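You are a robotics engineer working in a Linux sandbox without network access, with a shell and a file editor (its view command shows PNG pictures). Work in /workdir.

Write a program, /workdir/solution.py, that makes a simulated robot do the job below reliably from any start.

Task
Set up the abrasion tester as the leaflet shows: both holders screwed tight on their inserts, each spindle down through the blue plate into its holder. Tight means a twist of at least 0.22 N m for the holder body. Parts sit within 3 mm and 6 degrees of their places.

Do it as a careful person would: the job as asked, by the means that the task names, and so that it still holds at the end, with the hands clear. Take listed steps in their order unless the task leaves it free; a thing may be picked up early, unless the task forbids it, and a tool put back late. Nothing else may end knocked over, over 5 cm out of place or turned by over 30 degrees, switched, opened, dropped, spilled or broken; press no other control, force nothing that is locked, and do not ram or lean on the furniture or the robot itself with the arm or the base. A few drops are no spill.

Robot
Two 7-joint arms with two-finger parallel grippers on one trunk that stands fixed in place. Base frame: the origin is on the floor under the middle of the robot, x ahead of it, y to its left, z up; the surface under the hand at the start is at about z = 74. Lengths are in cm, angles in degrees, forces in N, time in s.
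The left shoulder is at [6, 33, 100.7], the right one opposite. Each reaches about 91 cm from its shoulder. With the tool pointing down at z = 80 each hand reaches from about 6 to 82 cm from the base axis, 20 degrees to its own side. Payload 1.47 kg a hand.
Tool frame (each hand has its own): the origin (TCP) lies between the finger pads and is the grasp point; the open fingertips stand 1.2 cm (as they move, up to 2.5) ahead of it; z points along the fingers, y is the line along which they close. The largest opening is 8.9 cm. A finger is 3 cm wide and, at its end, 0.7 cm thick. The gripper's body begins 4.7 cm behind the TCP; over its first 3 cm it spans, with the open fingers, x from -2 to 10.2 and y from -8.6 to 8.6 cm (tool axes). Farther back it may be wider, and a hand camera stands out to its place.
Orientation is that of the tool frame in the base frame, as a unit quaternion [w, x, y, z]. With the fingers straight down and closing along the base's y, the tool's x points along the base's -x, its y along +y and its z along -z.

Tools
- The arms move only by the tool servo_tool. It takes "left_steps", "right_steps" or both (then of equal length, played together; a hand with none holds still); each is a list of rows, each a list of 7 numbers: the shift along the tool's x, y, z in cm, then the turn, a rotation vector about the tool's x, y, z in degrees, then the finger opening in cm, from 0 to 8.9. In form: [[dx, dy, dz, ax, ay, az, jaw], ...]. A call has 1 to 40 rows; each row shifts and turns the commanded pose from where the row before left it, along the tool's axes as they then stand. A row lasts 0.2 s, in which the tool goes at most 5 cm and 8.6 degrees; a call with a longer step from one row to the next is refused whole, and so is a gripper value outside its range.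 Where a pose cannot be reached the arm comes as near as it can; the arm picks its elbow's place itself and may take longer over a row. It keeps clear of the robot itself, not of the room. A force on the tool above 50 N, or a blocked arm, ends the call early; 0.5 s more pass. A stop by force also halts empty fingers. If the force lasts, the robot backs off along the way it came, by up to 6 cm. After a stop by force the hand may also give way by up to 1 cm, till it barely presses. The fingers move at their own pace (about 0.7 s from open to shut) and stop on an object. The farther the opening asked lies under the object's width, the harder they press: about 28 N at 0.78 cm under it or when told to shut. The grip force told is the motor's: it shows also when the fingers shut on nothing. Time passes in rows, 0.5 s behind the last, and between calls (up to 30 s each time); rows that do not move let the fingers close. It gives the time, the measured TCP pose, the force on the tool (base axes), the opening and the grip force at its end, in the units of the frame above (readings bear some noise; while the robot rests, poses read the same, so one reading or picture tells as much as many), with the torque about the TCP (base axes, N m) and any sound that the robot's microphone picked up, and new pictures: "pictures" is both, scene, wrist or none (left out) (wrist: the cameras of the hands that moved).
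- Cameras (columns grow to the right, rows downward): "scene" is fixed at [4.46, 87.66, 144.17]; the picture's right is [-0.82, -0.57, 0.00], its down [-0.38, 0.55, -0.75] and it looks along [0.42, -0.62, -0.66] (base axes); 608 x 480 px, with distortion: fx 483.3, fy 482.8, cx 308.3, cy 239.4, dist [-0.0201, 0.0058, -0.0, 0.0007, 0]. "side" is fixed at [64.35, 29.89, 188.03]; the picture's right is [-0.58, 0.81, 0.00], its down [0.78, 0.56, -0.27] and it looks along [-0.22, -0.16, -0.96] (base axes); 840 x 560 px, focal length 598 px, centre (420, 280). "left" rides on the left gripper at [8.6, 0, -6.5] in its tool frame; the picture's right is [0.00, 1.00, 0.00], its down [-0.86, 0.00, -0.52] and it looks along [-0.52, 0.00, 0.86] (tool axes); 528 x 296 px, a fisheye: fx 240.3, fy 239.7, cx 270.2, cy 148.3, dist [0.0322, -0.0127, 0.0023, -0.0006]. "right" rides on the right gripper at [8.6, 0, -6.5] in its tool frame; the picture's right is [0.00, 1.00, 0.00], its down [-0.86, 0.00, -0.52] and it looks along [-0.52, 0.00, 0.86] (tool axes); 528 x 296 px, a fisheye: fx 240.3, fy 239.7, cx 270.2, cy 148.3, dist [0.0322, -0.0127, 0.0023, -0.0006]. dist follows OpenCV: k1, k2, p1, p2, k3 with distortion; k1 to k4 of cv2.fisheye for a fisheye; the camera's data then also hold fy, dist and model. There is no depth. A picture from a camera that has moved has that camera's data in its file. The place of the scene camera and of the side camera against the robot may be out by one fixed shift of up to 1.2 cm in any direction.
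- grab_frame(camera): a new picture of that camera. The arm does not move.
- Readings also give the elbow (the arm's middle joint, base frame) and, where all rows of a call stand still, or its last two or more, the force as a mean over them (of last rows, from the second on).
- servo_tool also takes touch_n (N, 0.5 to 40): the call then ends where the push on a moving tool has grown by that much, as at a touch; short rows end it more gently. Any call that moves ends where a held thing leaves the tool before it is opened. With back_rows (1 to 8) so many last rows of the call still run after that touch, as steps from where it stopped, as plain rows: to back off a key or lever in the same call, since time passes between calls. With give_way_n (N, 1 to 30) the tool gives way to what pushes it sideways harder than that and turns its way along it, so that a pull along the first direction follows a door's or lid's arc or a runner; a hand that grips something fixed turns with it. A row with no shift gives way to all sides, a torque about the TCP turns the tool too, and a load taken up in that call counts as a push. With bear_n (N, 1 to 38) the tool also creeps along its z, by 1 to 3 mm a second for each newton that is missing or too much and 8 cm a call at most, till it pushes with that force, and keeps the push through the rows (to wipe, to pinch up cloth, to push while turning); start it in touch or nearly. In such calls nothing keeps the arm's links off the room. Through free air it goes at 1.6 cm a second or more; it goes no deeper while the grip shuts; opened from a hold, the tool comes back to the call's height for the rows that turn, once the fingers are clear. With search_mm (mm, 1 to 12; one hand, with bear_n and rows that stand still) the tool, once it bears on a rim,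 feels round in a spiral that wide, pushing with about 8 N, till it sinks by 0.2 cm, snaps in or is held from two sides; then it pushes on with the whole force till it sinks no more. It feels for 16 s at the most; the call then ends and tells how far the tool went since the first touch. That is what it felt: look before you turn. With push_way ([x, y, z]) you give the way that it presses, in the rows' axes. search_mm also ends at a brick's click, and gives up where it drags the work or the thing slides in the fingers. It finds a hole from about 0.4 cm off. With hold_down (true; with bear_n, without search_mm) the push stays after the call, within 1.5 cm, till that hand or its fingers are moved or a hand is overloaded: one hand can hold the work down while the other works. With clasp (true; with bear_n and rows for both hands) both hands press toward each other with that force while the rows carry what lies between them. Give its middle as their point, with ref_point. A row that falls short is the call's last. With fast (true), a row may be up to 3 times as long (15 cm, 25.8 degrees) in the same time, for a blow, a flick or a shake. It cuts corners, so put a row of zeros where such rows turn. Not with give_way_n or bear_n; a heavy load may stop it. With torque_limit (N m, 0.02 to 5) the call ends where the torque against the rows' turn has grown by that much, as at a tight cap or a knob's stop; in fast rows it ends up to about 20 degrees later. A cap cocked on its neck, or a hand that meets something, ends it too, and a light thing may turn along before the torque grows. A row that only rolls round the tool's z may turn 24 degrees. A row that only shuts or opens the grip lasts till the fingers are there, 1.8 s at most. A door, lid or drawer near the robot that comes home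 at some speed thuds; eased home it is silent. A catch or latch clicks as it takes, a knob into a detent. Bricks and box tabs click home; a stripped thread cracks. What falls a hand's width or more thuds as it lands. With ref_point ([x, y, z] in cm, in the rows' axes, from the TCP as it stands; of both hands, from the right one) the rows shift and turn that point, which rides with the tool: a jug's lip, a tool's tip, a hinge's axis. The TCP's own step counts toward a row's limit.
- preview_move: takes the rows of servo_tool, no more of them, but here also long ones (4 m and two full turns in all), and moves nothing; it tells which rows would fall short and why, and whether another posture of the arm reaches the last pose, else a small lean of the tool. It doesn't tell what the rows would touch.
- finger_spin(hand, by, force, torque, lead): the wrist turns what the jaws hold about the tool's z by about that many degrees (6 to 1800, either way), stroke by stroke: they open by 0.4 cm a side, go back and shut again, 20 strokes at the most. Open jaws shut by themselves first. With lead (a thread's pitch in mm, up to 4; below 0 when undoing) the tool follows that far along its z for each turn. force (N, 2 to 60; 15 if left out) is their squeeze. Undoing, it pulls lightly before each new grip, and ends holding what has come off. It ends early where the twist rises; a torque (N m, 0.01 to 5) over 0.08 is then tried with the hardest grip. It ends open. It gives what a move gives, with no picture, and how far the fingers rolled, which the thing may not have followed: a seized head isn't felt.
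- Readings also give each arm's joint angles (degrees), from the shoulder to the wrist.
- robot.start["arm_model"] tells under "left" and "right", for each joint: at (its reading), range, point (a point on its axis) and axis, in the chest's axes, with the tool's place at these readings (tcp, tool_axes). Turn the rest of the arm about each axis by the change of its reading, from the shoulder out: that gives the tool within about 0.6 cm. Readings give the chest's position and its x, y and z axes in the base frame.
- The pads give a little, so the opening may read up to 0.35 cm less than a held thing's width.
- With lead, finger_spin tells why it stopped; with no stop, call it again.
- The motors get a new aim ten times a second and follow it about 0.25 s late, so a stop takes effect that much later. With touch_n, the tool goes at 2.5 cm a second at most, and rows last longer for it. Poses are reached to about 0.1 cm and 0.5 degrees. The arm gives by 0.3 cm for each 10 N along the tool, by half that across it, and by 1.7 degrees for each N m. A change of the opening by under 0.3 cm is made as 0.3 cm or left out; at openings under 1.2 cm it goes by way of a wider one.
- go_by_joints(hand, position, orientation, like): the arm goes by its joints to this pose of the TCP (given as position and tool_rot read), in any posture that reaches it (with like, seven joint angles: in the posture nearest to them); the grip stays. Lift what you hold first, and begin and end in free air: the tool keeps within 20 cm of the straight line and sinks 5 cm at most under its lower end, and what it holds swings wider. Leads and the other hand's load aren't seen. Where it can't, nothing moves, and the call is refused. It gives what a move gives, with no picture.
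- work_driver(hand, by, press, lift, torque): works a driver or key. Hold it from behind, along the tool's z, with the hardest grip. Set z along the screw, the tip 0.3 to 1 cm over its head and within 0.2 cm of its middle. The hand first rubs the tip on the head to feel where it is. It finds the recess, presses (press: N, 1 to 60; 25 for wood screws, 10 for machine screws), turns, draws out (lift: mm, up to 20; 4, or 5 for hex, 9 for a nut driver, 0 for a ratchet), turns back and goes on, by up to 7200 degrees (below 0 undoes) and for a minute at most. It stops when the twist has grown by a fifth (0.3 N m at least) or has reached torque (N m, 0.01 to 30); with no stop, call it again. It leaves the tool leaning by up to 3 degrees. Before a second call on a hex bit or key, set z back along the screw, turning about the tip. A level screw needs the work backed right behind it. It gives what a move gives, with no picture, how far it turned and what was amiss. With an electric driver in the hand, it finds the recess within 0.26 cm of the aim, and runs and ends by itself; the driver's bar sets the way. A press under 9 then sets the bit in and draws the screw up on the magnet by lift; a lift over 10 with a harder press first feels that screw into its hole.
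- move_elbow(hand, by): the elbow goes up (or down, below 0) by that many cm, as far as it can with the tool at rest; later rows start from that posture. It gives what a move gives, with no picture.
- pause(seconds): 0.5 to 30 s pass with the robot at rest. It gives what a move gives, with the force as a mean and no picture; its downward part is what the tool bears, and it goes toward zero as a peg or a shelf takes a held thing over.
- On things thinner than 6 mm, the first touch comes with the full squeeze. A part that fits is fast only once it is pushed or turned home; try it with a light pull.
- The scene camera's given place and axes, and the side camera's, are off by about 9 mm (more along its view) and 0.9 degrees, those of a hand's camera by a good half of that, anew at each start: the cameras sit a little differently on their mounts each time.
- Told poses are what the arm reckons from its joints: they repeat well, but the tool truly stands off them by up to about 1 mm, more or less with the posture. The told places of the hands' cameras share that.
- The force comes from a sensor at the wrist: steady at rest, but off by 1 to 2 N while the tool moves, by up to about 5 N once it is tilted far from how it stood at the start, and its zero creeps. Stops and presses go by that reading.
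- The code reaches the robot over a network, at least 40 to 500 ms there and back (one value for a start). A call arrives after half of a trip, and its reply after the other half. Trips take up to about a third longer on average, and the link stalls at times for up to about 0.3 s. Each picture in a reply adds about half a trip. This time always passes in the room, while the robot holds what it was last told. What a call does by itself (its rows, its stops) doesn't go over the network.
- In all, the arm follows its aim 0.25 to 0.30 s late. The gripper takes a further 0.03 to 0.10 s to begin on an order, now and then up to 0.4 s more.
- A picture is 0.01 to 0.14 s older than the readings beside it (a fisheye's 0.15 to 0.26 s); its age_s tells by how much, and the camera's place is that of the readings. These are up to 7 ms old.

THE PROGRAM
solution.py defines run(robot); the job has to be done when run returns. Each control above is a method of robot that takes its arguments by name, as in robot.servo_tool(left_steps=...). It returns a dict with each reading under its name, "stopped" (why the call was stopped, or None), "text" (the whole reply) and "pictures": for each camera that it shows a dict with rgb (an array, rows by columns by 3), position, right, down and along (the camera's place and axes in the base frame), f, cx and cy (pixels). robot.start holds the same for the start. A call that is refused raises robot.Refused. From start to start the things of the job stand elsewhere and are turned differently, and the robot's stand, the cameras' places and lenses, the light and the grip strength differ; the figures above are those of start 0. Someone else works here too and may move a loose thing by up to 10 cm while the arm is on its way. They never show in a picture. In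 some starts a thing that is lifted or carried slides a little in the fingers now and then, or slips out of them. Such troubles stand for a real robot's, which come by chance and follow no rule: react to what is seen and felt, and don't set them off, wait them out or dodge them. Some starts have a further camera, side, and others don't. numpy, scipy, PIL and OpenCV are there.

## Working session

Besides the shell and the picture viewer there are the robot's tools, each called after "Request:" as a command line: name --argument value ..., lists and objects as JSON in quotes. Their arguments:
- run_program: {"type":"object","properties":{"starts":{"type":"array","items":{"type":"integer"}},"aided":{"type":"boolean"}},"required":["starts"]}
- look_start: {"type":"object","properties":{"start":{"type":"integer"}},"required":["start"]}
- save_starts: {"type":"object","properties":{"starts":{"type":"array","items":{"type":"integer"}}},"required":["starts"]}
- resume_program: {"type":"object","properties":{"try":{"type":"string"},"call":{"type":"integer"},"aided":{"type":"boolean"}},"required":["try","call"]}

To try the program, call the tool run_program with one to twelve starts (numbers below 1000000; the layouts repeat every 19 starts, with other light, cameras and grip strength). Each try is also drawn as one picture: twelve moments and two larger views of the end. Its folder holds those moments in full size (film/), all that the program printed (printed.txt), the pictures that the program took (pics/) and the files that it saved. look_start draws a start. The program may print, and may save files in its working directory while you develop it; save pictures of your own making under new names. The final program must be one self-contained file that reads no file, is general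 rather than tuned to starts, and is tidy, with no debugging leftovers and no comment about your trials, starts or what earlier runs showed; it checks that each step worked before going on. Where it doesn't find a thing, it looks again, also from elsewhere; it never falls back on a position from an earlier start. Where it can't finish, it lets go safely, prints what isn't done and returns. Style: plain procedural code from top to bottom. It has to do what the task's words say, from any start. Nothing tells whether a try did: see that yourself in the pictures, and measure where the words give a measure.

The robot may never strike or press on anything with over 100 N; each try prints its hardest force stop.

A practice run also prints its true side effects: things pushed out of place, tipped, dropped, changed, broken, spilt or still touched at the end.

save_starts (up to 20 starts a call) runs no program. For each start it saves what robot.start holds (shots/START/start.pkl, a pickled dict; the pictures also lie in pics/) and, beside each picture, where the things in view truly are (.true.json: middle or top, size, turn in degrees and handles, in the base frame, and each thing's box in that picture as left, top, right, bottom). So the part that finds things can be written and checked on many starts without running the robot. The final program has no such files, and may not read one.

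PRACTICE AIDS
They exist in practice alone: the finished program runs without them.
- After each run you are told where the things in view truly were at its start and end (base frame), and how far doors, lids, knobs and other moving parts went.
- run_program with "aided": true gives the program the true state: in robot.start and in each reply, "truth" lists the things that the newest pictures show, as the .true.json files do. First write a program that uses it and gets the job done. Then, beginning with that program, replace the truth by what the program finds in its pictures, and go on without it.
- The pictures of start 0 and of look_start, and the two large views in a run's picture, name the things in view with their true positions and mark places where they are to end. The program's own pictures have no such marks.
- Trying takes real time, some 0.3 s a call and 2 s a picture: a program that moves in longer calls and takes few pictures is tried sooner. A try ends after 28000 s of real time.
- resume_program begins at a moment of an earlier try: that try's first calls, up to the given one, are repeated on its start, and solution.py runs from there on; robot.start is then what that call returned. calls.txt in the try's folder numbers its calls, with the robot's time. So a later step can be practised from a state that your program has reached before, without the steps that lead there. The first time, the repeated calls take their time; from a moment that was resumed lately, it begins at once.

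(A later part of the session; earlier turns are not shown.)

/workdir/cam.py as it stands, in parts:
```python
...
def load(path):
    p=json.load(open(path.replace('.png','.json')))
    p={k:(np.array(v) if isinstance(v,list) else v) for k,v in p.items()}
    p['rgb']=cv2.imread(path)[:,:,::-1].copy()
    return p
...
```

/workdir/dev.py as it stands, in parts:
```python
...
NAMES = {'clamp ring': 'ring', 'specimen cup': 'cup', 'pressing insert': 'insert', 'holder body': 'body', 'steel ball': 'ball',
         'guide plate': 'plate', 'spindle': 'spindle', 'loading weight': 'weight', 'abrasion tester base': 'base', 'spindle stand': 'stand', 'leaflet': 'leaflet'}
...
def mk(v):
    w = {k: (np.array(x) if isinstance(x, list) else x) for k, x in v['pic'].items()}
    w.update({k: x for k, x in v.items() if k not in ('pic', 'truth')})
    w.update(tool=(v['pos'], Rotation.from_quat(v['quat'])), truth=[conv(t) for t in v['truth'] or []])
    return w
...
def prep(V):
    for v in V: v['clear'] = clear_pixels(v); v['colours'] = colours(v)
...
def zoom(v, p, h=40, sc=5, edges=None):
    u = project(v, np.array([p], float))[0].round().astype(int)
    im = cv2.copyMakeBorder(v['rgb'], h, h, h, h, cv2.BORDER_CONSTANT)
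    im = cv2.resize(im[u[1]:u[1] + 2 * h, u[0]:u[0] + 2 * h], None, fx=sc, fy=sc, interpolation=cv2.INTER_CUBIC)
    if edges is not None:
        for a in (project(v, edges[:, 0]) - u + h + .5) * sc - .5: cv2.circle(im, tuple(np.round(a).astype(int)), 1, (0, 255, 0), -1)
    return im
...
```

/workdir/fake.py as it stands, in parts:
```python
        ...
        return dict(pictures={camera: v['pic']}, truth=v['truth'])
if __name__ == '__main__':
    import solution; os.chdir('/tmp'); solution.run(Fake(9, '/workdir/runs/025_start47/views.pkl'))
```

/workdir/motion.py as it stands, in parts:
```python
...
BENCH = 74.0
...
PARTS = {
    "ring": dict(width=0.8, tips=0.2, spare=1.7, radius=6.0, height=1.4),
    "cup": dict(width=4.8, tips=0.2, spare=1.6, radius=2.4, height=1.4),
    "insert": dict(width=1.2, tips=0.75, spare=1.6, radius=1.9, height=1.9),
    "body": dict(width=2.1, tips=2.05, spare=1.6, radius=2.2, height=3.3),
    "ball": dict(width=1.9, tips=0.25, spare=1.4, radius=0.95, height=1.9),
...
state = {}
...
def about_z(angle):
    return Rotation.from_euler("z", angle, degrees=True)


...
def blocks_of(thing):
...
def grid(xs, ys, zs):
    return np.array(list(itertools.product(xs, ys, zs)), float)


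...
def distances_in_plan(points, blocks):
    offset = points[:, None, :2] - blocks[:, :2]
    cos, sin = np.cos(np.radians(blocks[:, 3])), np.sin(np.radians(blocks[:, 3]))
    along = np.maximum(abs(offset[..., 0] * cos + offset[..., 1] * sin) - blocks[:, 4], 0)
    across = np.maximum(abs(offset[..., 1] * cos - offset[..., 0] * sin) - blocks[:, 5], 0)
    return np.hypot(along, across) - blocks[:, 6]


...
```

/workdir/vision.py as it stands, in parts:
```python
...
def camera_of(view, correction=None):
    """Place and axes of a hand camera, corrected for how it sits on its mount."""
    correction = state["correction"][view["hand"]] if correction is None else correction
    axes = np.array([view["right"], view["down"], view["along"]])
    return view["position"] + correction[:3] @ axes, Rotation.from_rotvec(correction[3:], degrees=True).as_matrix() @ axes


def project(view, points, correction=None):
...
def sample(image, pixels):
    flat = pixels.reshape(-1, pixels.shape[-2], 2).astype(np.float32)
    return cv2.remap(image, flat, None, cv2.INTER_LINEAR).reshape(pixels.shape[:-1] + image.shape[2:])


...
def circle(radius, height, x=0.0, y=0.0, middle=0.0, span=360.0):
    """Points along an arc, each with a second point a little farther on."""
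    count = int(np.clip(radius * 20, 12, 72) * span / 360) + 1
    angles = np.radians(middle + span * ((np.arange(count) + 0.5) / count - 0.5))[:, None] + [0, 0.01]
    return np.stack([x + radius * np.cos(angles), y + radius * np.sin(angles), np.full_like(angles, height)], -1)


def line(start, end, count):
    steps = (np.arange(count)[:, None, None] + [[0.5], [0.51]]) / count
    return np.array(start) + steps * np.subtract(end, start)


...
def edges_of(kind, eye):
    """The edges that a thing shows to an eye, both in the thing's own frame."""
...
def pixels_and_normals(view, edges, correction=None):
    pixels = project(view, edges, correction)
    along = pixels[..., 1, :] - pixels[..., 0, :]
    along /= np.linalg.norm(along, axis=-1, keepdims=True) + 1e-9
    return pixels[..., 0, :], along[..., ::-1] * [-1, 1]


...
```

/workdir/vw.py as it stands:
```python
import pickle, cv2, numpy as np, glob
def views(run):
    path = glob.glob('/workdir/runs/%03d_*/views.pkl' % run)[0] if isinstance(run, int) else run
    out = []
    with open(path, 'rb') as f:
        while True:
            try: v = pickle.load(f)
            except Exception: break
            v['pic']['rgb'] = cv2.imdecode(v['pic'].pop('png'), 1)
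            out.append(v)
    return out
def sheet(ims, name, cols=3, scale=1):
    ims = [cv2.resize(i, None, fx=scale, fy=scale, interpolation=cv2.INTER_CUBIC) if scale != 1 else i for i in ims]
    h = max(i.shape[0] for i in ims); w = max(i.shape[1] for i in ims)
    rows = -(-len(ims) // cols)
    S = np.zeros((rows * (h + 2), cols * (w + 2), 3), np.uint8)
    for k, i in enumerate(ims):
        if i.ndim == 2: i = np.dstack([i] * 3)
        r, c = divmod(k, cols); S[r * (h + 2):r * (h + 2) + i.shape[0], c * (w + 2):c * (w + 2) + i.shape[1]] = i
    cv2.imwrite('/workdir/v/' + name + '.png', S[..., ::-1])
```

```bash
cd /workdir/runs; for d in 031_*; do echo "== $d $(grep TYPE $d/out.txt | cut -d' ' -f3-)"; grep "LANDED\|TROUBLE\|GIVEUP\|ODD servo" $d/out.txt | grep -v "slipped" | cut -d' ' -f1,3- | cut -c1-110 | sed 's/LANDED //; s/the //g' | tr '\n' ';'; echo; done
```

```text
== 031_start57 TYPE 0
95 ring [62.4, 21.2, 78.1] tilt 0 dist 5.4;117 cup [48.6, 14.6, 81.1] tilt 80 dist 1.8;138 ring [53.2, 30.2, 77.1] tilt 24 dist 4.0;148 ODD servo_tool None ['heard: thud'];163 insert [46.1, 5.2, 75.0] tilt 135 dist 11.3;210 body [43.3, -2.2, 75.6] tilt 0 dist 5.4;238 ball [54.6, 20.3, 78.3] tilt 28 dist 2.2;258 cup [61.2, 19.0, 79.5] tilt 0 dist 2.5;269 ODD servo_tool None ['heard: thud, thud'];282 spindle [51.6, 2.9, 75.0] tilt 84 dist 3.1;309 weight [51.7, 9.2, 78.7] tilt 0 dist 4.7;340 plate [59.6, 31.3, 80.1] tilt 25 dist 6.7;
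== 031_start59 TYPE 2
103 ODD servo_tool None ['left hand out of reach, approached as far as arm can: row 20 (row 20: arm is;103 TROUBLE left arm did not get to [ 67.   1. 103.];105 ODD servo_tool None ['left hand out of reach, approached as far as arm can: row 1 (row 1: arm is s;105 TROUBLE left arm did not get to [ 66.   3. 108.];129 TROUBLE ball is not where it was;190 ODD servo_tool None ['heard: thud'];204 spindle [51.2, 0.1, 74.9] tilt 84 dist 20.4;233 ODD servo_tool None ['heard: thud, thud'];243 weight [40.8, 48.2, 1.3] tilt 0 dist 25.6;269 spindle [41.1, 6.0, 75.0] tilt 84 dist 9.7;308 weight [66.7, 37.0, 76.5] tilt 90 dist 20.8;
== 031_start60 TYPE 0
87 ring [49.9, 42.7, 75.7] tilt 9 dist 0.9;107 cup [53.3, 18.1, 79.5] tilt 0 dist 1.9;129 ring [54.2, 22.3, 79.6] tilt 15 dist 4.1;155 insert [52.3, -3.4, 78.3] tilt 0 dist 5.5;183 body [53.8, 19.8, 81.8] tilt 0 dist 0.1;211 ball [66.4, 38.5, 74.9] tilt 86 dist 37.5;246 cup [56.7, -5.0, 76.4] tilt 59 dist 4.6;255 ODD servo_tool None ['heard: thud'];267 spindle [62.7, -20.0, 75.0] tilt 84 dist 8.1;301 weight [56.9, 10.9, 79.5] tilt 20 dist 3.2;306 ODD servo_tool None ['left hand out of reach, approached as far as arm can: row 13 (row 13: arm is;306 TROUBLE left arm did not get to [ 72.  51. 103.];308 ODD servo_tool None ['left hand out of reach, approached as far as arm can: row 1 (row 1: arm is s;308 TROUBLE left arm did not get to [ 70.  52. 107.];
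== 031_start61 TYPE 2
98 TROUBLE ball is not where it was;108 TROUBLE ball is not where it was;138 TROUBLE ball is not where it was;191 TROUBLE spindle is not where it was;208 ODD servo_tool None ['heard: thud'];220 weight [213.7, 66.1, 2.5] tilt 90 dist 170.7;225 TROUBLE spindle is not where it was;252 weight [54.5, 15.6, 86.6] tilt 90 dist 9.0;
== 031_start62 TYPE 1
126 cup [44.0, 9.4, 76.5] tilt 68 dist 5.4;153 insert [52.0, 20.8, 79.7] tilt 0 dist 0.2;183 body [50.0, 16.8, 80.5] tilt 180 dist 4.1;190 TROUBLE ball is not where it was;217 insert [54.6, 17.8, 79.7] tilt 0 dist 4.0;224 TROUBLE ball is not where it was;255 spindle [52.3, 20.9, 79.8] tilt 90 dist 1.4;259 ODD servo_tool None ['left hand out of reach, approached as far as arm can: row 13 (row 13: arm is;259 TROUBLE left arm did not get to [ 71.  54. 103.];261 ODD servo_tool None ['left hand out of reach, approached as far as arm can: row 1 (row 1: arm is s;261 TROUBLE left arm did not get to [ 69.  54. 108.];
== 031_start63 TYPE 2
118 TROUBLE ball is not where it was;150 TROUBLE plate is not where it was;207 spindle [45.7, 20.1, 87.3] tilt 52 dist 2.2;231 weight [40.5, 19.6, 85.4] tilt 0 dist 5.3;256 spindle [47.6, 6.8, 77.8] tilt 42 dist 1.7;
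== 031_start64 TYPE 0
86 ring [42.9, 23.7, 77.3] tilt 27 dist 1.6;106 cup [54.4, 12.6, 79.5] tilt 0 dist 2.8;132 ring [41.8, 13.9, 79.7] tilt 15 dist 6.3;158 insert [44.3, -4.6, 74.9] tilt 0 dist 4.5;189 body [51.0, 6.7, 84.1] tilt 50 dist 6.2;197 TROUBLE ball is not where it was;226 cup [47.1, -3.3, 74.7] tilt 180 dist 15.9;249 ODD servo_tool None ['heard: thud'];261 spindle [47.4, 34.5, 75.0] tilt 84 dist 23.6;301 weight [51.3, -0.1, 75.3] tilt 0 dist 3.5;330 plate [48.2, 12.8, 85.5] tilt 19 dist 1.8;
== 031_start66 TYPE 1
102 TROUBLE ring is not where it was;153 cup [32.2, 8.9, 76.4] tilt 90 dist 7.2;180 insert [38.1, 15.6, 79.7] tilt 0 dist 4.9;204 body [37.3, 15.9, 80.7] tilt 9 dist 4.1;229 ball [31.0, 15.0, 79.7] tilt 11 dist 11.7;240 ODD servo_tool None ['right hand out of reach, approached as far as arm can: row 12 (row 12: arm w;240 TROUBLE right arm did not get to [22. 25. 92.];269 ball [46.9, 32.4, 74.9] tilt 38 dist 1.7;291 cup [33.9, 34.5, 79.5] tilt 0 dist 0.2;300 ODD servo_tool None ['heard: thud'];311 spindle [32.2, 21.7, 79.8] tilt 84 dist 3.6;333 plate [38.6, 32.4, 84.7] tilt 23 dist 5.8;
== 031_start67 TYPE 1
98 TROUBLE ring is not where it was;147 cup [53.0, 3.8, 79.5] tilt 0 dist 5.6;177 insert [37.6, 10.7, 75.0] tilt 135 dist 11.5;199 ODD servo_tool stopped in row 5 (right hand): held thing left tool; commanded pose is now ;209 body [47.4, -28.5, 75.6] tilt 0 dist 1.1;229 ball [58.7, 2.0, 78.3] tilt 19 dist 2.3;253 insert [53.8, 11.8, 79.7] tilt 0 dist 4.7;277 ball [76.4, 21.3, 74.9] tilt 69 dist 23.6;301 ODD servo_tool None ['heard: thud'];314 cup [71.7, 17.5, 74.7] tilt 180 dist 11.9;334 ODD servo_tool None ['heard: thud'];347 spindle [64.6, -14.6, 75.0] tilt 84 dist 21.3;377 plate [54.7, 19.6, 85.6] tilt 15 dist 3.3;
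== 031_start68 TYPE 2
79 TROUBLE ball is not where it was;134 TROUBLE ball is not where it was;146 TROUBLE ball is not where it was;207 ODD servo_tool None ['heard: thud'];218 spindle [55.3, 3.4, 75.0] tilt 84 dist 10.6;249 weight [39.4, 28.4, 86.5] tilt 93 dist 3.7;273 spindle [46.7, 18.5, 85.0] tilt 84 dist 1.6;302 weight [44.5, 11.7, 85.4] tilt 0 dist 4.8;
== 031_start70 TYPE 2
98 TROUBLE ball is not where it was;197 spindle [33.5, 11.1, 75.0] tilt 84 dist 11.9;225 ODD servo_tool None ['heard: thud'];236 weight [54.4, -0.2, 76.4] tilt 90 dist 22.4;272 spindle [51.8, 12.0, 75.0] tilt 84 dist 12.9;302 weight [42.4, 1.2, 75.3] tilt 0 dist 3.2;
== 031_start71 TYPE 0
48 TROUBLE right arm did not get to [49. 16. 94.];82 ODD servo_tool None ['heard: thud'];94 ring [41.8, 27.9, 77.3] tilt 13 dist 11.5;122 cup [49.7, 2.8, 76.4] tilt 90 dist 3.0;144 ring [39.4, 12.3, 79.7] tilt 16 dist 5.0;163 insert [39.6, 10.4, 79.7] tilt 0 dist 2.6;187 body [54.1, 9.7, 80.5] tilt 0 dist 2.3;212 ball [35.3, 4.9, 74.9] tilt 63 dist 1.1;236 cup [43.3, -13.3, 74.7] tilt 0 dist 6.8;250 ODD servo_tool None ['heard: thud'];263 spindle [43.9, -9.4, 75.0] tilt 84 dist 17.4;285 ODD servo_tool None ['heard: thud'];297 weight [60.1, -3.4, 75.3] tilt 0 dist 13.4;334 plate [56.4, 32.6, 77.5] tilt 9 dist 5.4;
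```

```bash
cd /workdir/runs; for s in 61 62 68 59 63 70; do echo "== $s"; grep -B3 -A0 "not where" 031_start$s/out.txt | grep "see pick\|MOVED" | cut -c1-150; done; grep -A6 "^4[5-8] " 031_start71/log.txt | sed -n 1,6p | cut -c1-330; grep "^10[1-5] " 031_start59/log.txt | cut -c1-330; grep "^30[4-8] " 031_start60/log.txt | cut -c1-330;  grep "^2\(39\|40\) " 031_start66/log.txt | cut -c1-330; grep "^240 " 031_start66/out.txt
```

```text
== 61
98 247   see pick ball [-0.14 -0.3   0.  ] sh 0.44 err [-0.04  0.15  0.05] tilt 0
108 266   see pick ball [-0.17 -0.19  0.  ] sh 0.51 err [-0.07  0.01  0.05] tilt 0
138 318   see pick ball [ 0.01 -0.14  0.  ] sh 0.59 err [0.16 0.01 0.05] tilt 0
191 426   see pick spindle [ 0.36 -0.46  0.  ] sh 0.56 err [ 0.11  0.05 -0.  ] tilt 0
225 500   see pick spindle [ 0.4  -0.47  0.  ] sh 0.43 err [ 0.15  0.04 -0.  ] tilt 0
== 62
190 410   see pick ball [0.02 0.04 0.  ] sh 0.61 err [-0.03  0.09  0.05] tilt 0
224 496   see pick ball [0.11 0.04 0.  ] sh 0.54 err [0.06 0.09 0.05] tilt 0
== 68
79 202   see pick ball [0.12 0.22 0.  ] sh 0.54 err [-0.08  0.07  0.05] tilt 0
134 312   see pick ball [-0.07  0.27  0.  ] sh 0.41 err [-0.02  0.27  0.05] tilt 0
146 333   see pick ball [-0.02  0.25  0.  ] sh 0.61 err [0.03 0.25 0.05] tilt 0
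== 59
129 277   see pick ball [-0.26  0.04  0.  ] sh 0.37 err [-0.21 -0.06  0.05] tilt 0
== 63
118 268   see pick ball [-0.15 -0.07  0.  ] sh 0.61 err [-0.05  0.03  0.05] tilt 0
150 328 MOVED guide plate [69.2, 59.8, 75.6] [75.6, 54.4, 75.7] 0
150 328   see pick plate [ 0.21 -1.09  0.  ] sh 0.08 err [-6.39  4.11 -0.1 ] tilt 0
== 70
98 229   see pick ball [-0.25 -0.05  0.  ] sh 0.54 err [-0.15 -0.2   0.05] tilt 0
46 114 r travel<view_of 9 [  5.52   0.03   1.68  -0.03 -30.92   0.02] jaw 8.9 -> [49.15 15.94 94.17] [48.7  0.2] F [ 0.1  0.3 -0.1] T [-0.03  0.02  0.  ] gap 8.88 [-104  -48  131   65   34   81  -16] 
47 115 r travel<view_of<views_of_base<survey<run 1 [0 0 0 0 0 0] jaw 0.0 -> [49.69 15.26 93.6 ] [48.1 -0.4] F [ 2.3 -1.8 -1.7] T [ 0.11  0.15 -0.04] gap 8.88 [-115  -42  152   66   19   77   -9] 
48 116 r move<travel 2 [ 0.15 -0.89 -0.56  0.43  0.44 -0.54] jaw 8.9 -> [48.62 16.69 94.74] [49.2  0.3] F [ 0.  -0.1 -0.1] T [ 0.02 -0.01  0.  ] gap 8.88 [-115  -42  154   64   18   78   -8] 
49 117 r view_of<views_of_base<survey 2 [0. 0. 0. 0. 0. 0.] jaw 8.9 -> [48.62 16.69 94.75] [49.2  0.3] F [0.1 0.  0.2] T [0.01 0.02 0.  ] gap 8.88 [-115  -42  154   64   18   78   -8] 
51 121 r travel<view_of 15 [ -1.14  -1.14  -0.07   6.56   9.68 -74.02] jaw 8.9 -> [47.22 15.58 94.75] [123.7  10. ] F [ 0.1  0.2 -0.1] T [-0.02  0.02  0.  ] gap 8.88 [-113  -36  150   76   28   73  -90] 
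52 123 r travel<view_of<views_of_base<survey<run 1 [0 0 0 0 0 0] jaw 0.0 -> [47.21 15.68 94.77] [123.8  10.5] F [-0.2  0.8  0. ] T [-0.09 -0.02  0.  ] gap 8.88 [-124  -33  166   76   19   70  -86] 
101 225 r travel<park<take_turn<pick<serve 1 [0 0 0 0 0 0] jaw 0.0 -> [ 30.02 -63.01 102.78] [-51.4  -0.1] F [-0.2  0.1  0. ] T [-0.02 -0.03  0.01] gap 8.0 [-28 -19 -20 125  -7  73   6] 
102 226 r park<take_turn<pick<serve 1 [0 0 0 0 0 0] jaw 0.0 -> [ 30.01 -62.98 102.68] [-51.4   0. ] F [-0.1  0.1 -0.2] T [-0.03 -0.01  0.01] gap 8.0 [-58 -18   5 126   2  73  -2] 
103 232 l travel<pick 22 [ 37.84  42.84   0.03  -0.39  -0.19 131.34] jaw 8.0 -> [ 65.51   2.99 102.91] [-76.4   0.3] F [ 0.2 -0.3  0.1] T [ 0.05  0.04 -0.01] gap 8.0 [ 20  57  33  23 -28 103 -44] 
104 233 l set_jaw<back_off<serve 4 [0. 0. 0. 0. 0. 0.] jaw 8.0 -> [ 65.52   3.03 102.93] [-76.2   0.3] F [ 0.1 -0.2  0.1] T [ 0.03  0.02 -0.02] gap 8.0 [ 20  57  33  23 -28 103 -44] 
105 234 l move<rise 4 [ 0.03  0.01 -5.    0.2   0.    0.  ] jaw 8.0 -> [ 65.38   3.06 103.17] [-76.2   0.2] F [ 0.3 -0.3 -0.1] T [ 0.04  0.04 -0.01] gap 8.0 [ 20  55  28  26 -22 102 -44] 
304 690 r travel<park 2 [0. 0. 0. 0. 0. 0.] jaw 8.9 -> [ 30.   -63.   102.79] [-51.2  -0.3] F [-0.8  0.6  0.3] T [-0.06 -0.07  0.  ] gap 8.87 [-26 -20 -22 125  -8  74   7] 
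305 691 r park<take_turn<pick<drop_one<run 1 [0 0 0 0 0 0] jaw 0.0 -> [ 29.99 -63.01 102.69] [-51.2   0.2] F [-0.6  0.6  0.3] T [-0.08 -0.04 -0.01] gap 8.87 [-57 -18   5 126   2  72  -2] 
306 695 l travel<pick 15 [  9.15  42.33   0.05   0.31  -0.26 -23.66] jaw 8.0 -> [ 70.12  51.6  102.36] [74.  -0.2] F [-0.7  0.2  0.6] T [-0.06 -0.1   0.03] gap 7.96 [-20  56  15  24 -13 101  61] 
307 696 l set_jaw<back_off<drop_one 4 [0. 0. 0. 0. 0. 0.] jaw 8.0 -> [ 70.1   51.63 102.39] [74.  -0.3] F [-0.6  0.3  0.7] T [-0.07 -0.08  0.03] gap 7.96 [-20  56  15  24 -13 101  61] 
308 697 l move<rise 4 [-0.03 -0.   -5.   -0.12  0.    0.  ] jaw 8.0 -> [ 69.93  51.57 103.15] [74.1  0.3] F [-0.9  0.3  0.5] T [-0.04 -0.12  0.03] gap 7.96 [-18  58  13  18 -12 104  60] 
240 512 r travel<pick 24 [  8.24   6.26   0.01   0.04  -0.09 142.52] jaw 8.0 -> [24.36 17.43 91.59] [150.6   0.2] F [-0.1 -0.2  0.4] T [ 0.03 -0.03  0.  ] gap 7.99 [ 71  16  -1 106   1  59 -81] 
240 512 ODD servo_tool None ['right hand out of reach, approached as far as the arm can: row 12 (row 12: the arm would meet the other arm; short by 0.7 cm and 7.0 degrees)']
240 512 TROUBLE the right arm did not get to [22. 25. 92.]
```

```bash
cd /workdir; cat > samples.py <<'E'
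from dev import *
def load_samples():
    out=[]
    for f in sorted(glob.glob('/workdir/runs/031_*/views.pkl')):
        V=views(f); groups={}
        for v in V:
            s=v['state'].get('sample')
            if s and v['tag']=='view_of': groups.setdefault(s[3],[]).append(v)
        for n,g in groups.items():
            kind,start,before,_=g[0]['state']['sample']
            olds=[x['centre'] for x in before if NAMES[x['name']]==kind]
            now=[x for x in g[-1]['truth'] if NAMES[x['name']]==kind]
            if not now: continue
            t=max(now,key=lambda x:min([np.linalg.norm(np.subtract(x['centre'],o)) for o in olds] or [0]))
            if t['centre'][2]<70: continue
            out.append(dict(run=f.split('/')[-2][-2:],call=n,kind=kind,start=start,true=t,views=g,state=g[-1]['state']))
    return out
def use(s):
    state.update(s['state']); V=[mk(v) for v in s['views']]; prep(V); return V
if __name__=='__main__':
    S=load_samples(); print(len(S))
    for s in S:
        for v in s['views']:
            v.pop('state',None)
    pickle.dump(S,open('samples.pkl','wb'))
    ims=[]
    for i,s in enumerate(S):
        V=use(s); im=zoom(V[-4],s['true']['centre'],h=64,sc=1); im=im.copy()
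        cv2.putText(im,'%d %s %d'%(i,s['kind'][:4],s['true']['tilt']),(2,12),0,.42,(255,255,0),1); ims.append(im)
    sheet(ims,'a',12)
E
python samples.py; ls -la samples.pkl
```

```text
75
-rw-r--r-- 1 agent agent 181721204 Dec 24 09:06 samples.pkl
```

View /workdir/v/a.png

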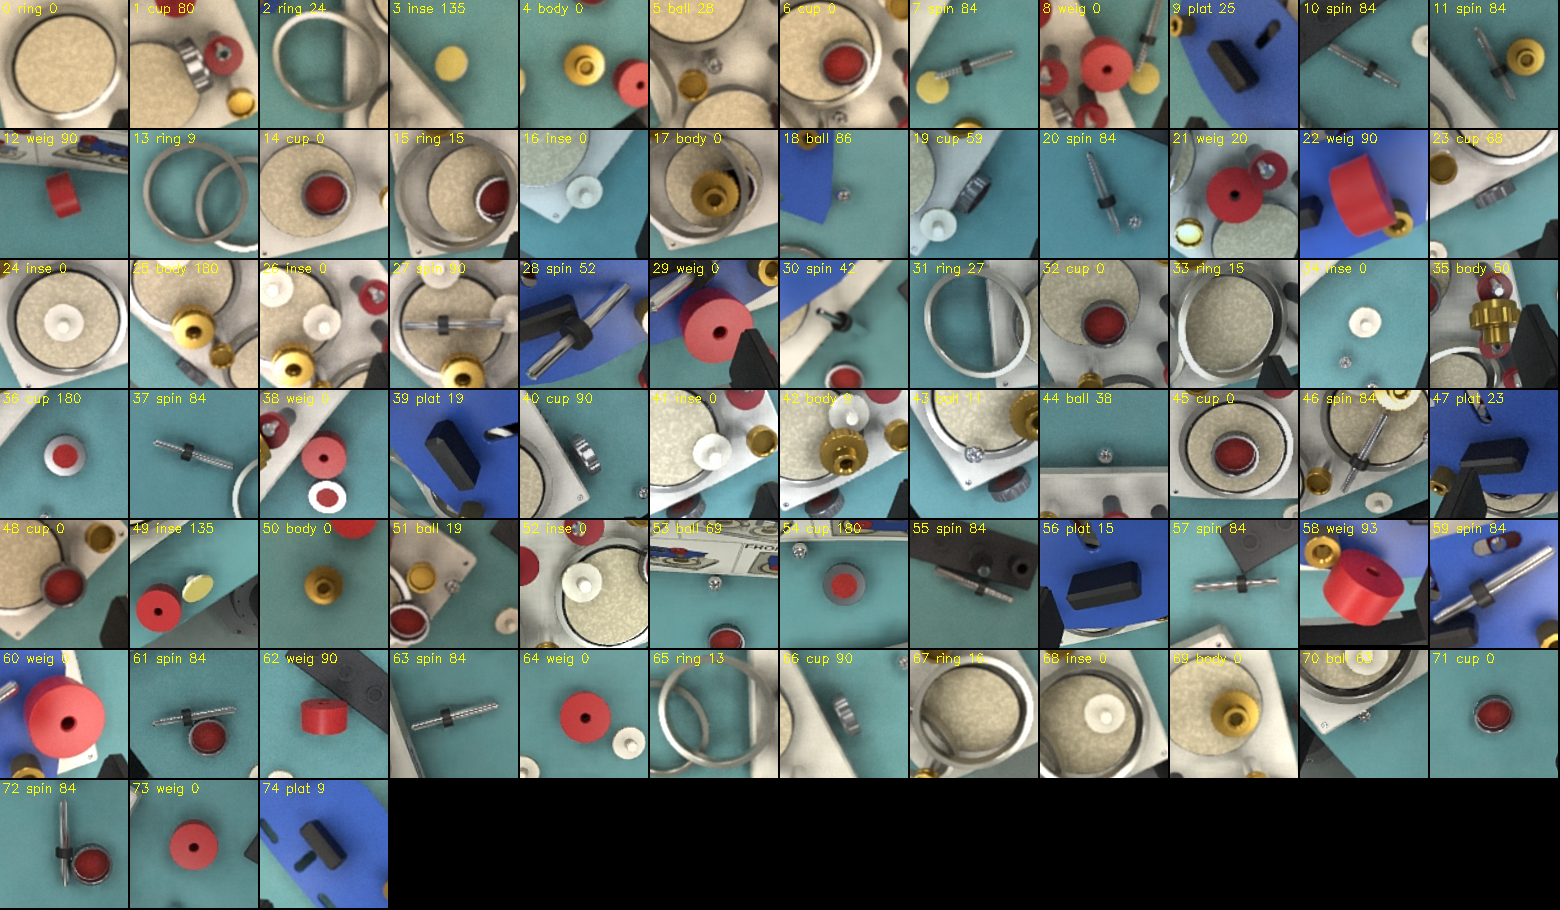

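```bash
cd /workdir; cat > w2.py <<'E'
from samples import *
S=pickle.load(open('samples.pkl','rb'))
ims=[]
for i in (35,25,36,49,59,1):
    s=S[i]; V=use(s)
    for v in V[-4:]: ims.append(zoom(v,s['true']['centre'],h=64 if i==59 else 43,sc=2 if i==59 else 3))
sheet([ims[j*4+k] for k in range(4) for j in range(6)],'a',6)
E
python w2.py
```

```text
(no output)
```

View /workdir/v/a.png

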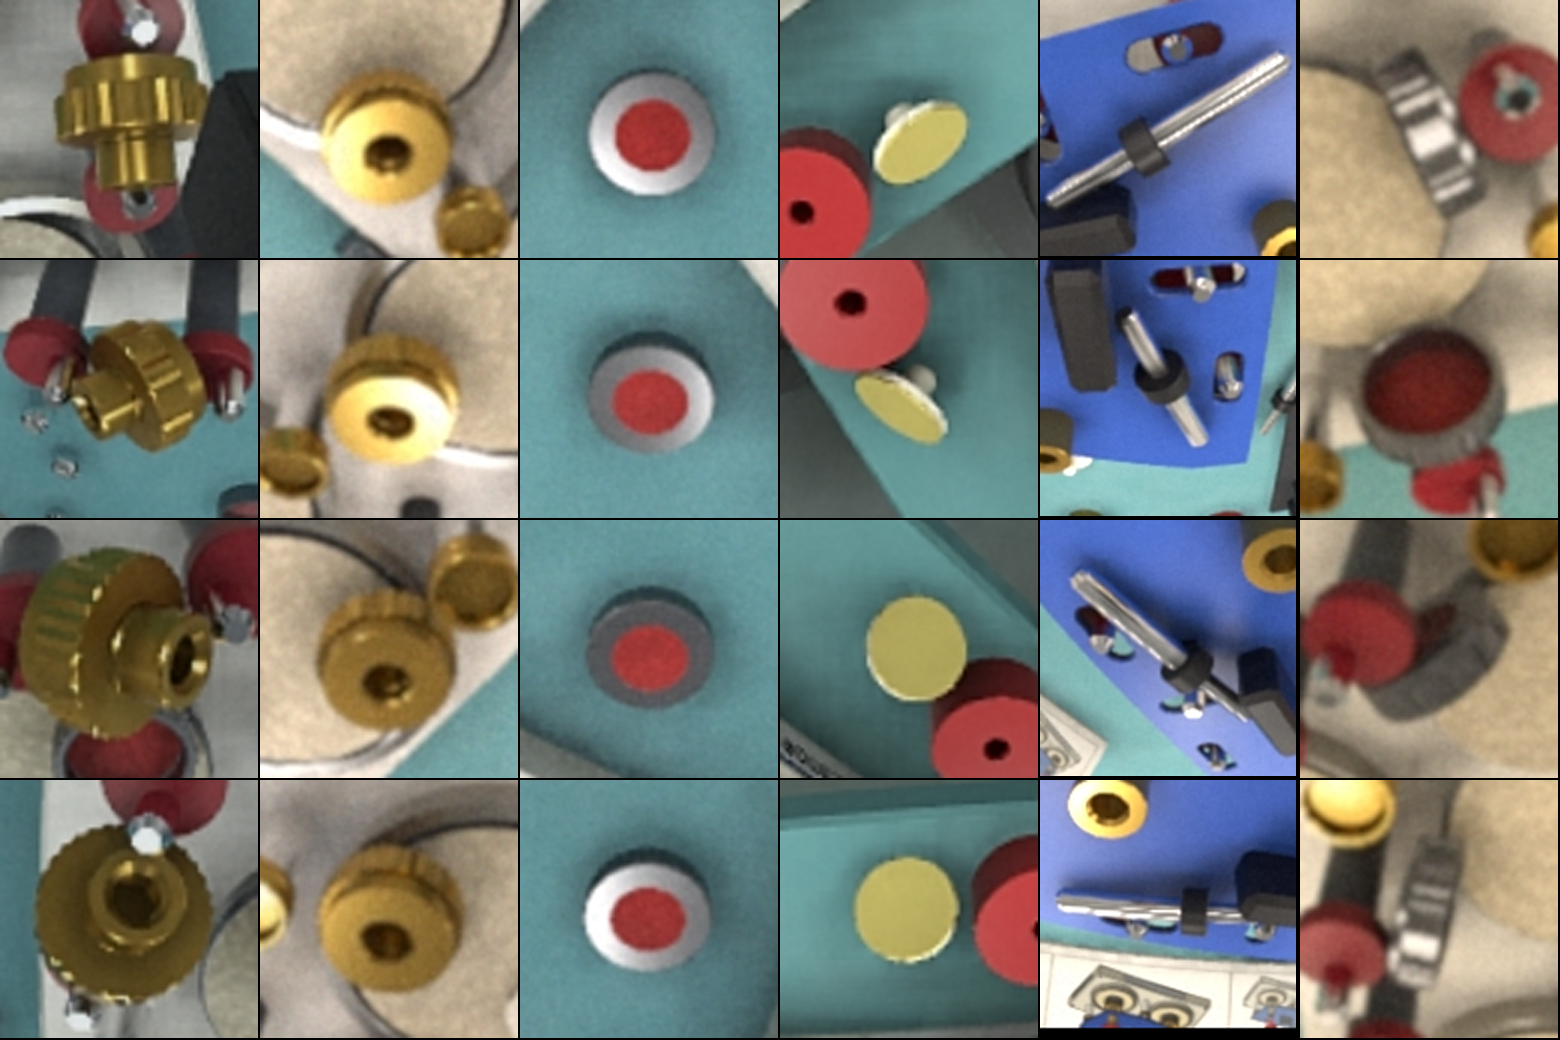

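```bash
cd /workdir; cat > st_a.py <<'E'
DRUMS = {
    "ring": [(5.98, 0.1, 1.42)],
    "cup": [(2.37, 0.13, 1.4)],
    "insert": [(1.88, 0.05, 0.55), (0.61, 0.55, 1.82)],
    "body": [(1.94, 0.12, 0.7), (2.14, 0.7, 1.91), (1.09, 1.91, 3.3)],
    "ball": [(0.95, 0.3, 1.6)],
    "spindle": [(0.38, 0.05, 5.28), (0.98, 5.28, 6.2), (0.38, 6.2, 9.55)],
    "weight": [(2.49, 0.12, 2.72)],
}
BORES = {"ring": [(5.28, 1.37), (5.28, 0.05)], "cup": [(2.0, 1.31), (1.42, 0)], "body": [(0.57, 3.13), (0.65, 0.1)],
         "weight": [(0.44, 2.62), (0.44, 0.1)]}
OWN = dict(ring=["steel"], cup=["steel", "red"], insert=["white", "brass"], body=["brass"], ball=["steel"], plate=["blue"], spindle=["steel"], weight=["red"])

def round_edges(kind, eye):
    toward, away = np.degrees(np.arctan2(eye[1], eye[0])), np.hypot(*eye[:2]) + 1e-6
    pieces = [circle(radius, height) for radius, height in BORES.get(kind, []) if (eye[2] > height) == (height > 0.5)]
    for radius, bottom, top in DRUMS[kind]:
        half = np.degrees(np.arccos(min(radius / away, 1)))
        for height, faced in ((top, eye[2] > top), (bottom, eye[2] < bottom)):
            if not any(wider > radius and low - 0.01 < height < high + 0.01 for wider, low, high in DRUMS[kind]):
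                pieces += [circle(radius, height, middle=toward, span=360 if faced else 2 * half - 10)] * int(faced or half > 40)
        length = (top - bottom) * away / np.linalg.norm(eye)
        for side in (-half, half) if length > 0.35 else ():
            x, y, _ = about_z(toward + side).apply([radius, 0, 0])
            pieces.append(line([x, y, bottom], [x, y, top], int(3 * length) + 1))
    edges = np.vstack(pieces)
    rays = edges[:, :1] + np.linspace(0.01, 0.4, 60)[:, None] * (eye - edges[:, :1])
    hidden = [((np.hypot(rays[..., 0], rays[..., 1]) < radius - 0.04) & (rays[..., 2] > bottom) & (rays[..., 2] < top)).any(1)
              for radius, bottom, top in DRUMS[kind]]
    return edges[~np.any(hidden, axis=0)]

def any_edges(kind, eye):
    return edges_of(kind, eye) if kind in ("plate", "ball") else round_edges(kind, eye)

def body_points(kind):
    if kind == "plate":
        return grid(np.linspace(-9.5, 9.5, 7), (-4.5, -2, 2, 6), [0.3])
    if kind == "spindle":
        return grid([0], [0], np.linspace(0.2, 9.4, 24))
    return np.vstack([circle(radius - 0.4, (bottom + top) / 2)[::3, 0] for radius, bottom, top in DRUMS[kind]])

def middle(kind):
    return np.array([0, 0, 5.75 if kind == "spindle" else PARTS[kind]["height"] / 2 if kind != 'plate' else 0.3])

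def own_colour(view, kind):
    c = {k: v.astype(np.float32) / 255 for k, v in view["colours"].items()}
    c["steel"] = (1 - c["teal"]) * (1 - c["cloth"]) * (1 - c["red"]) * (1 - c["brass"]) * (1 - c["blue"]) * np.maximum(c["busy"], 1 - c["white"])
    c["white"] = c["white"] * (1 - c["cloth"])
    return np.max([c[name] for name in OWN[kind]], axis=0)

def height_map(centre, half, others):
    xs = np.arange(-half, half + 0.1, 0.25)
    points = grid(xs, xs, [0]) + [*centre[:2], 0]
    blocks = np.array([b for t in others for b in blocks_of(t)])
    return np.max(np.where(distances_in_plan(points, blocks) <= 0, blocks[:, 2], BENCH), axis=1).reshape(len(xs), -1).astype(np.float32)

def locate(views, kind, centre, others, half=13, yaw=0.0, dbg=None):
    rng = np.random.default_rng(0)
    mid = middle(kind)
    ground = height_map(centre, half + 16, others)
    def floor(points):
        return cv2.remap(ground, ((points[..., 1::-1] - centre[1::-1] + half + 16) * 4).reshape(-1, points.shape[-2], 2).astype(np.float32), None, cv2.INTER_NEAREST).reshape(points.shape[:-1])
    inside = body_points(kind) - mid
    size = max(np.linalg.norm(inside, axis=1).max(), 1.5)
    table = []
    for elevation in np.radians(np.arange(-90, 91, 10)):
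        edges = any_edges(kind, mid + 25 * np.array([np.cos(elevation), 0, np.sin(elevation)])) - mid
        table.append(edges[np.linspace(0, len(edges) - 1, 56).astype(int)])
    table = np.array(table)
    owns = [own_colour(view, kind) for view in views]
    def scores(centres, rotations, blur):
        out = []
        for first in range(0, len(centres), 4000):
            c, r = centres[first:first + 4000], rotations[first:first + 4000]
            matrices = r.as_matrix()
            points = np.einsum("nij,mj->nmi", matrices, inside) + c[:, None]
            free = np.mean(points[..., 2] > floor(points) - 0.3, axis=1)
            edge_sum = colour_sum = 0; edge_n = colour_n = 1e-3
            for view, own in zip(views, owns):
                eye = np.einsum("nji,nj->ni", matrices, camera_of(view)[0] - c)
                rows = np.round(np.degrees(np.arctan2(eye[:, 2], np.hypot(eye[:, 0], eye[:, 1]))) / 10).astype(int) + 9
                spun = matrices if kind == "plate" else matrices @ Rotation.from_euler("z", np.arctan2(eye[:, 1], eye[:, 0])[:, None]).as_matrix()
                edges = (table[rows].reshape(len(c), -1, 3) @ spun.transpose(0, 2, 1) + c[:, None]).reshape(len(c), -1, 2, 3)
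                pixels, normals = pixels_and_normals(view, edges)
                smooth = view.setdefault(("smooth", blur), None)
                if smooth is None: smooth = view["smooth", blur] = cv2.GaussianBlur(view["rgb"].astype(np.float32), (0, 0), blur)
                steps = np.linalg.norm(sample(smooth, pixels + blur * normals) - sample(smooth, pixels - blur * normals), axis=-1)
                clear = sample(view["clear"], pixels)
                edge_sum = edge_sum + np.sum(clear * steps / (steps + 25), 1); edge_n = edge_n + clear.sum(1)
                pixels = project(view, points); clear = sample(view["clear"], pixels)
                colour_sum = colour_sum + np.sum(clear * sample(own, pixels), 1); colour_n = colour_n + clear.sum(1)
            out.append(edge_sum / (edge_n + 20) * colour_sum / (colour_n + 1) * free ** 2)
        return np.concatenate(out)
    # first guesses
    xs = np.arange(-half, half + 0.1, 0.5)
    plan = grid(xs, xs, [0]) + [*centre[:2], 0]
    plan[:, 2] = floor(plan[:, None])[:, 0]
    cloud = np.vstack([plan + [0, 0, up] for up in np.arange(0.7, 8, 0.6)])
    if kind in ("ring", "plate"):
        weight = np.ones(len(cloud))
    else:
        evidence = []
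        for view, own in zip(views, owns):
            pixels = project(view, cloud).reshape(-1, len(xs), 2)
            busy = cv2.GaussianBlur(view["colours"]["busy"].astype(np.float32) / 255, (0, 0), 3 * size)
            seed = cv2.GaussianBlur(own if kind != "spindle" else view["colours"]["dark"].astype(np.float32) / 255, (0, 0), 3) * np.sqrt(busy)
            clear = sample(view["clear"], pixels)
            evidence.append((clear * sample(seed, pixels) + (1 - clear) * 0.25).ravel())
        weight = np.prod(np.array(evidence) + 0.02, axis=0) ** (6 / len(views))
    count = 12000
    centres = cloud[rng.choice(len(cloud), count, p=weight / weight.sum())] + rng.uniform(-.25, .25, (count, 3))
    if kind in ("ring", "plate"):
        centres[:, :2] = centre[:2] + rng.normal(0, 5, (count, 2))
        rotations = Rotation.from_rotvec(rng.normal(0, [12, 12, 15], (count, 3)), degrees=True) * about_z(yaw)
    elif kind == 'ball': rotations = Rotation.identity(count)
    else:
        rotations = Rotation.random(count, rng)
    if kind in ("ring", "plate"):
        points = np.einsum("nij,mj->nmi", rotations.as_matrix(), inside) + centres[:, None]
        centres[:, 2] += np.max(floor(points) - points[..., 2], 1) + rng.uniform(-1, 1, count)
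    if kind not in ("plate", "spindle"):
        centres = np.vstack([centres, plan + mid]); rotations = Rotation.concatenate([rotations, Rotation.identity(len(plan))])
    value = scores(centres, rotations, 2.5)
    for keep, spread, blur in ((200, .6, 2.5), (120, .4, 2.5), (60, .3, 2.5), (40, .25, 1.5), (30, .15, 1.5), (20, .12, 1.5), (12, .08, 1.0), (8, .05, 1.0)):
        order = np.argsort(-value)
        cells = np.c_[centres / 1.5, rotations.as_matrix()[:, :, 2] * 1.5].round()[order]
        order = order[np.sort(np.unique(cells, axis=0, return_index=True)[1])][:keep]
        order = np.repeat(order, 2400 // keep)
        jitter = rng.normal(0, spread, (len(order), 6)) * (np.arange(len(order)) % (2400 // keep) > 0)[:, None]
        centres = centres[order] + jitter[:, :3]
        rotations = Rotation.from_rotvec(jitter[:, 3:] / size * (kind != 'ball')) * rotations[order]
        value = scores(centres, rotations, blur)
    best = value.argmax()
    return centres[best] - rotations[best].apply(mid), rotations[best], value[best]
E
cat > w3.py <<'E'
from samples import *
import sys
exec(open('st_a.py').read())
S=pickle.load(open('samples.pkl','rb'))
idx=[int(a) for a in sys.argv[2:]] or range(int(sys.argv[1]),len(S),2)
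res={}
for i in idx:
    s=S[i]; V=use(s); kind=s['kind']; c=np.array(s['true']['centre'])
    centre=s['start'] if len(V)==4 else c+[2,-1.5,0]
    V=V[-4:]; t=time.time()
    yaw=s['true']['yaw']+10 if kind=='plate' else 0
    at,R,val=locate(V,kind,centre,state['things'],yaw=yaw)
    m=at+R.apply([0,0,PARTS[kind]['height']/2]); tilt=np.degrees(np.arccos(R.apply([0,0,1])[2]))
    tt=s['true']['tilt']; dt=tilt-tt
    if kind in('weight','ring'): dt=min(tilt,180-tilt)-min(tt,180-tt)
    if kind=='ball': dt=0
    bad=np.linalg.norm(m-c)>.35 or abs(dt)>8
    print(i,kind,tt,'err',(m-c).round(2),'dt %.0f val %.2f %.1fs'%(dt,val,time.time()-t),'BAD' if bad else '',flush=True)
    res[i]=(at,R,val)
pickle.dump(res,open('res%s.pkl'%sys.argv[1],'wb'))
E
export OMP_NUM_THREADS=1 OPENBLAS_NUM_THREADS=1; python w3.py 0 > o0.txt 2>&1 & python w3.py 1 > o1.txt 2>&1; wait; cat o0.txt o1.txt | sort -k2,2 -k1,1n
```

```text
5 ball 28 err [8.08 6.34 0.28] dt 0 val 0.43 3.8s BAD
18 ball 86 err [ -2.26 -10.89   2.2 ] dt 0 val 0.48 3.9s BAD
43 ball 11 err [-0.29 -0.05 -0.3 ] dt 0 val 0.53 3.5s BAD
44 ball 38 err [-0.13 -0.07  0.12] dt 0 val 0.44 3.8s 
51 ball 19 err [-9.2   1.93  0.21] dt 0 val 0.39 3.8s BAD
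53 ball 69 err [ 5.99  2.11 13.58] dt 0 val 0.44 3.9s BAD
70 ball 63 err [ 9.02 13.09  5.96] dt 0 val 0.51 3.9s BAD
4 body 0 err [0.   0.03 0.1 ] dt 2 val 0.49 4.1s 
17 body 0 err [-0.03 -0.01  0.08] dt 1 val 0.51 4.4s 
25 body 180 err [0.02 0.11 0.03] dt -1 val 0.50 4.8s 
35 body 50 err [ 0.04 -0.1   0.03] dt 1 val 0.51 4.3s 
42 body 9 err [-0.09  0.27  0.93] dt -6 val 0.39 4.0s BAD
50 body 0 err [-0.12  0.01  0.05] dt 2 val 0.49 4.3s 
69 body 0 err [ 0.01 -0.02 -0.19] dt 1 val 0.51 4.4s 
1 cup 80 err [ 0.01 -0.    0.02] dt 0 val 0.46 4.1s 
6 cup 0 err [-0.04  0.05  0.06] dt 8 val 0.50 4.5s BAD
14 cup 0 err [-0.08  0.03 -0.02] dt 10 val 0.51 4.4s BAD
19 cup 59 err [-0.19  0.45 -0.22] dt 12 val 0.43 4.2s BAD
23 cup 68 err [ 0.25  0.17 -0.1 ] dt 6 val 0.50 4.2s 
32 cup 0 err [ 0.17 -0.06  0.05] dt 12 val 0.46 3.7s BAD
36 cup 180 err [-0.11 -0.13  0.16] dt -25 val 0.50 4.0s BAD
40 cup 90 err [-0.09 -0.08  0.21] dt 3 val 0.45 4.0s 
45 cup 0 err [-0.06  0.    0.08] dt 7 val 0.51 4.1s 
48 cup 0 err [-0.1   0.14 -0.19] dt 10 val 0.48 3.8s BAD
54 cup 180 err [ 0.   -0.05  0.07] dt -4 val 0.49 4.0s 
66 cup 90 err [-0.1  -0.32  0.1 ] dt 3 val 0.45 4.0s 
71 cup 0 err [ 0.17  0.11 -0.05] dt 13 val 0.52 4.2s BAD
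3 insert 135 err [-0.01 -0.05  0.41] dt -6 val 0.49 4.2s BAD
16 insert 0 err [ 0.03  0.01 -0.95] dt 176 val 0.57 3.9s BAD
24 insert 0 err [-0.08 -0.02 -0.95] dt 175 val 0.55 4.3s BAD
26 insert 0 err [-1.43  6.15 -0.93] dt 171 val 0.62 4.2s BAD
34 insert 0 err [-0.05  0.06 -0.94] dt 174 val 0.68 4.0s BAD
41 insert 0 err [0.02 0.09 0.19] dt 2 val 0.55 4.0s 
49 insert 135 err [0.01 0.05 0.22] dt -1 val 0.63 3.8s 
52 insert 0 err [0.09 0.05 0.14] dt 4 val 0.61 3.9s 
68 insert 0 err [-7.1  -2.89 -1.54] dt 18 val 0.38 4.0s BAD
9 plate 25 err [-0.01 -0.11  0.09] dt -0 val 0.48 4.4s 
39 plate 19 err [ 0.   -0.13 -0.06] dt 1 val 0.46 3.7s 
47 plate 23 err [ 0.09 -0.    0.11] dt -1 val 0.45 3.6s 
56 plate 15 err [ 0.09 -0.02  0.02] dt 0 val 0.52 3.8s 
74 plate 9 err [ 0.31 -0.08 -0.08] dt -1 val 0.44 3.7s 
0 ring 0 err [ 0.02 -0.08  0.2 ] dt 2 val 0.47 4.7s 
2 ring 24 err [0.07 0.02 0.06] dt -1 val 0.44 4.4s 
13 ring 9 err [ 0.02 -0.02 -0.  ] dt -0 val 0.53 4.1s 
15 ring 15 err [0.05 0.01 0.04] dt 0 val 0.46 4.4s 
31 ring 27 err [-0.   -0.04  0.01] dt -1 val 0.43 4.8s 
33 ring 15 err [-0.03 -0.05  0.05] dt 1 val 0.45 4.2s 
65 ring 13 err [ 0.06 -0.12 -0.03] dt -1 val 0.51 4.3s 
67 ring 16 err [-0.01 -0.05  0.1 ] dt -1 val 0.47 4.1s 
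7 spindle 84 err [ 0.03 -0.04  0.06] dt 7 val 0.42 4.0s 
10 spindle 84 err [ 7.44 -9.12  2.28] dt -34 val 0.29 4.0s BAD
11 spindle 84 err [ 0.05 -0.08  0.04] dt -1 val 0.44 4.1s 
20 spindle 84 err [ 6.73 -7.78 -0.51] dt 8 val 0.28 3.7s BAD
27 spindle 90 err [  5.07 -13.08   1.02] dt -48 val 0.38 3.8s BAD
28 spindle 52 err [-0.   -0.08  0.17] dt 1 val 0.45 3.8s 
30 spindle 42 err [ 0.66  0.58 -0.2 ] dt -8 val 0.39 4.2s BAD
37 spindle 84 err [0.05 0.   0.1 ] dt 2 val 0.46 4.0s 
46 spindle 84 err [-0.04  0.07  0.15] dt 0 val 0.45 3.5s 
55 spindle 84 err [-0.09  0.06  0.02] dt -1 val 0.49 3.7s 
57 spindle 84 err [0.03 0.13 0.14] dt 1 val 0.51 3.7s 
59 spindle 84 err [-0.    0.14  0.15] dt 1 val 0.57 4.0s 
61 spindle 84 err [-0.05 -0.04  0.11] dt -1 val 0.49 3.7s 
63 spindle 84 err [-0.13 -0.05  0.01] dt -0 val 0.52 3.6s 
72 spindle 84 err [-0.07  0.06  0.11] dt -1 val 0.52 3.8s 
8 weight 0 err [0.04 0.02 0.07] dt 0 val 0.52 4.4s 
12 weight 90 err [-1.02 -0.06  0.8 ] dt -24 val 0.20 4.2s BAD
21 weight 20 err [ 0.02 -0.   -0.03] dt -0 val 0.50 4.2s 
22 weight 90 err [-0.07  0.05  0.12] dt -0 val 0.56 3.9s 
29 weight 0 err [-12.51  -7.27  -8.96] dt 3 val 0.36 4.1s BAD
38 weight 0 err [ 0.09 -0.03  0.2 ] dt 1 val 0.59 4.1s 
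58 weight 93 err [-0.1   0.13  0.1 ] dt 1 val 0.59 4.1s 
60 weight 0 err [-0.02  0.24  0.24] dt 7 val 0.51 4.1s 
62 weight 90 err [-0.06 -0.04  0.22] dt -1 val 0.57 3.7s 
64 weight 0 err [-0.2  -0.01  0.17] dt 3 val 0.60 4.0s 
73 weight 0 err [0.05 0.08 0.05] dt 1 val 0.62 3.8s 
```

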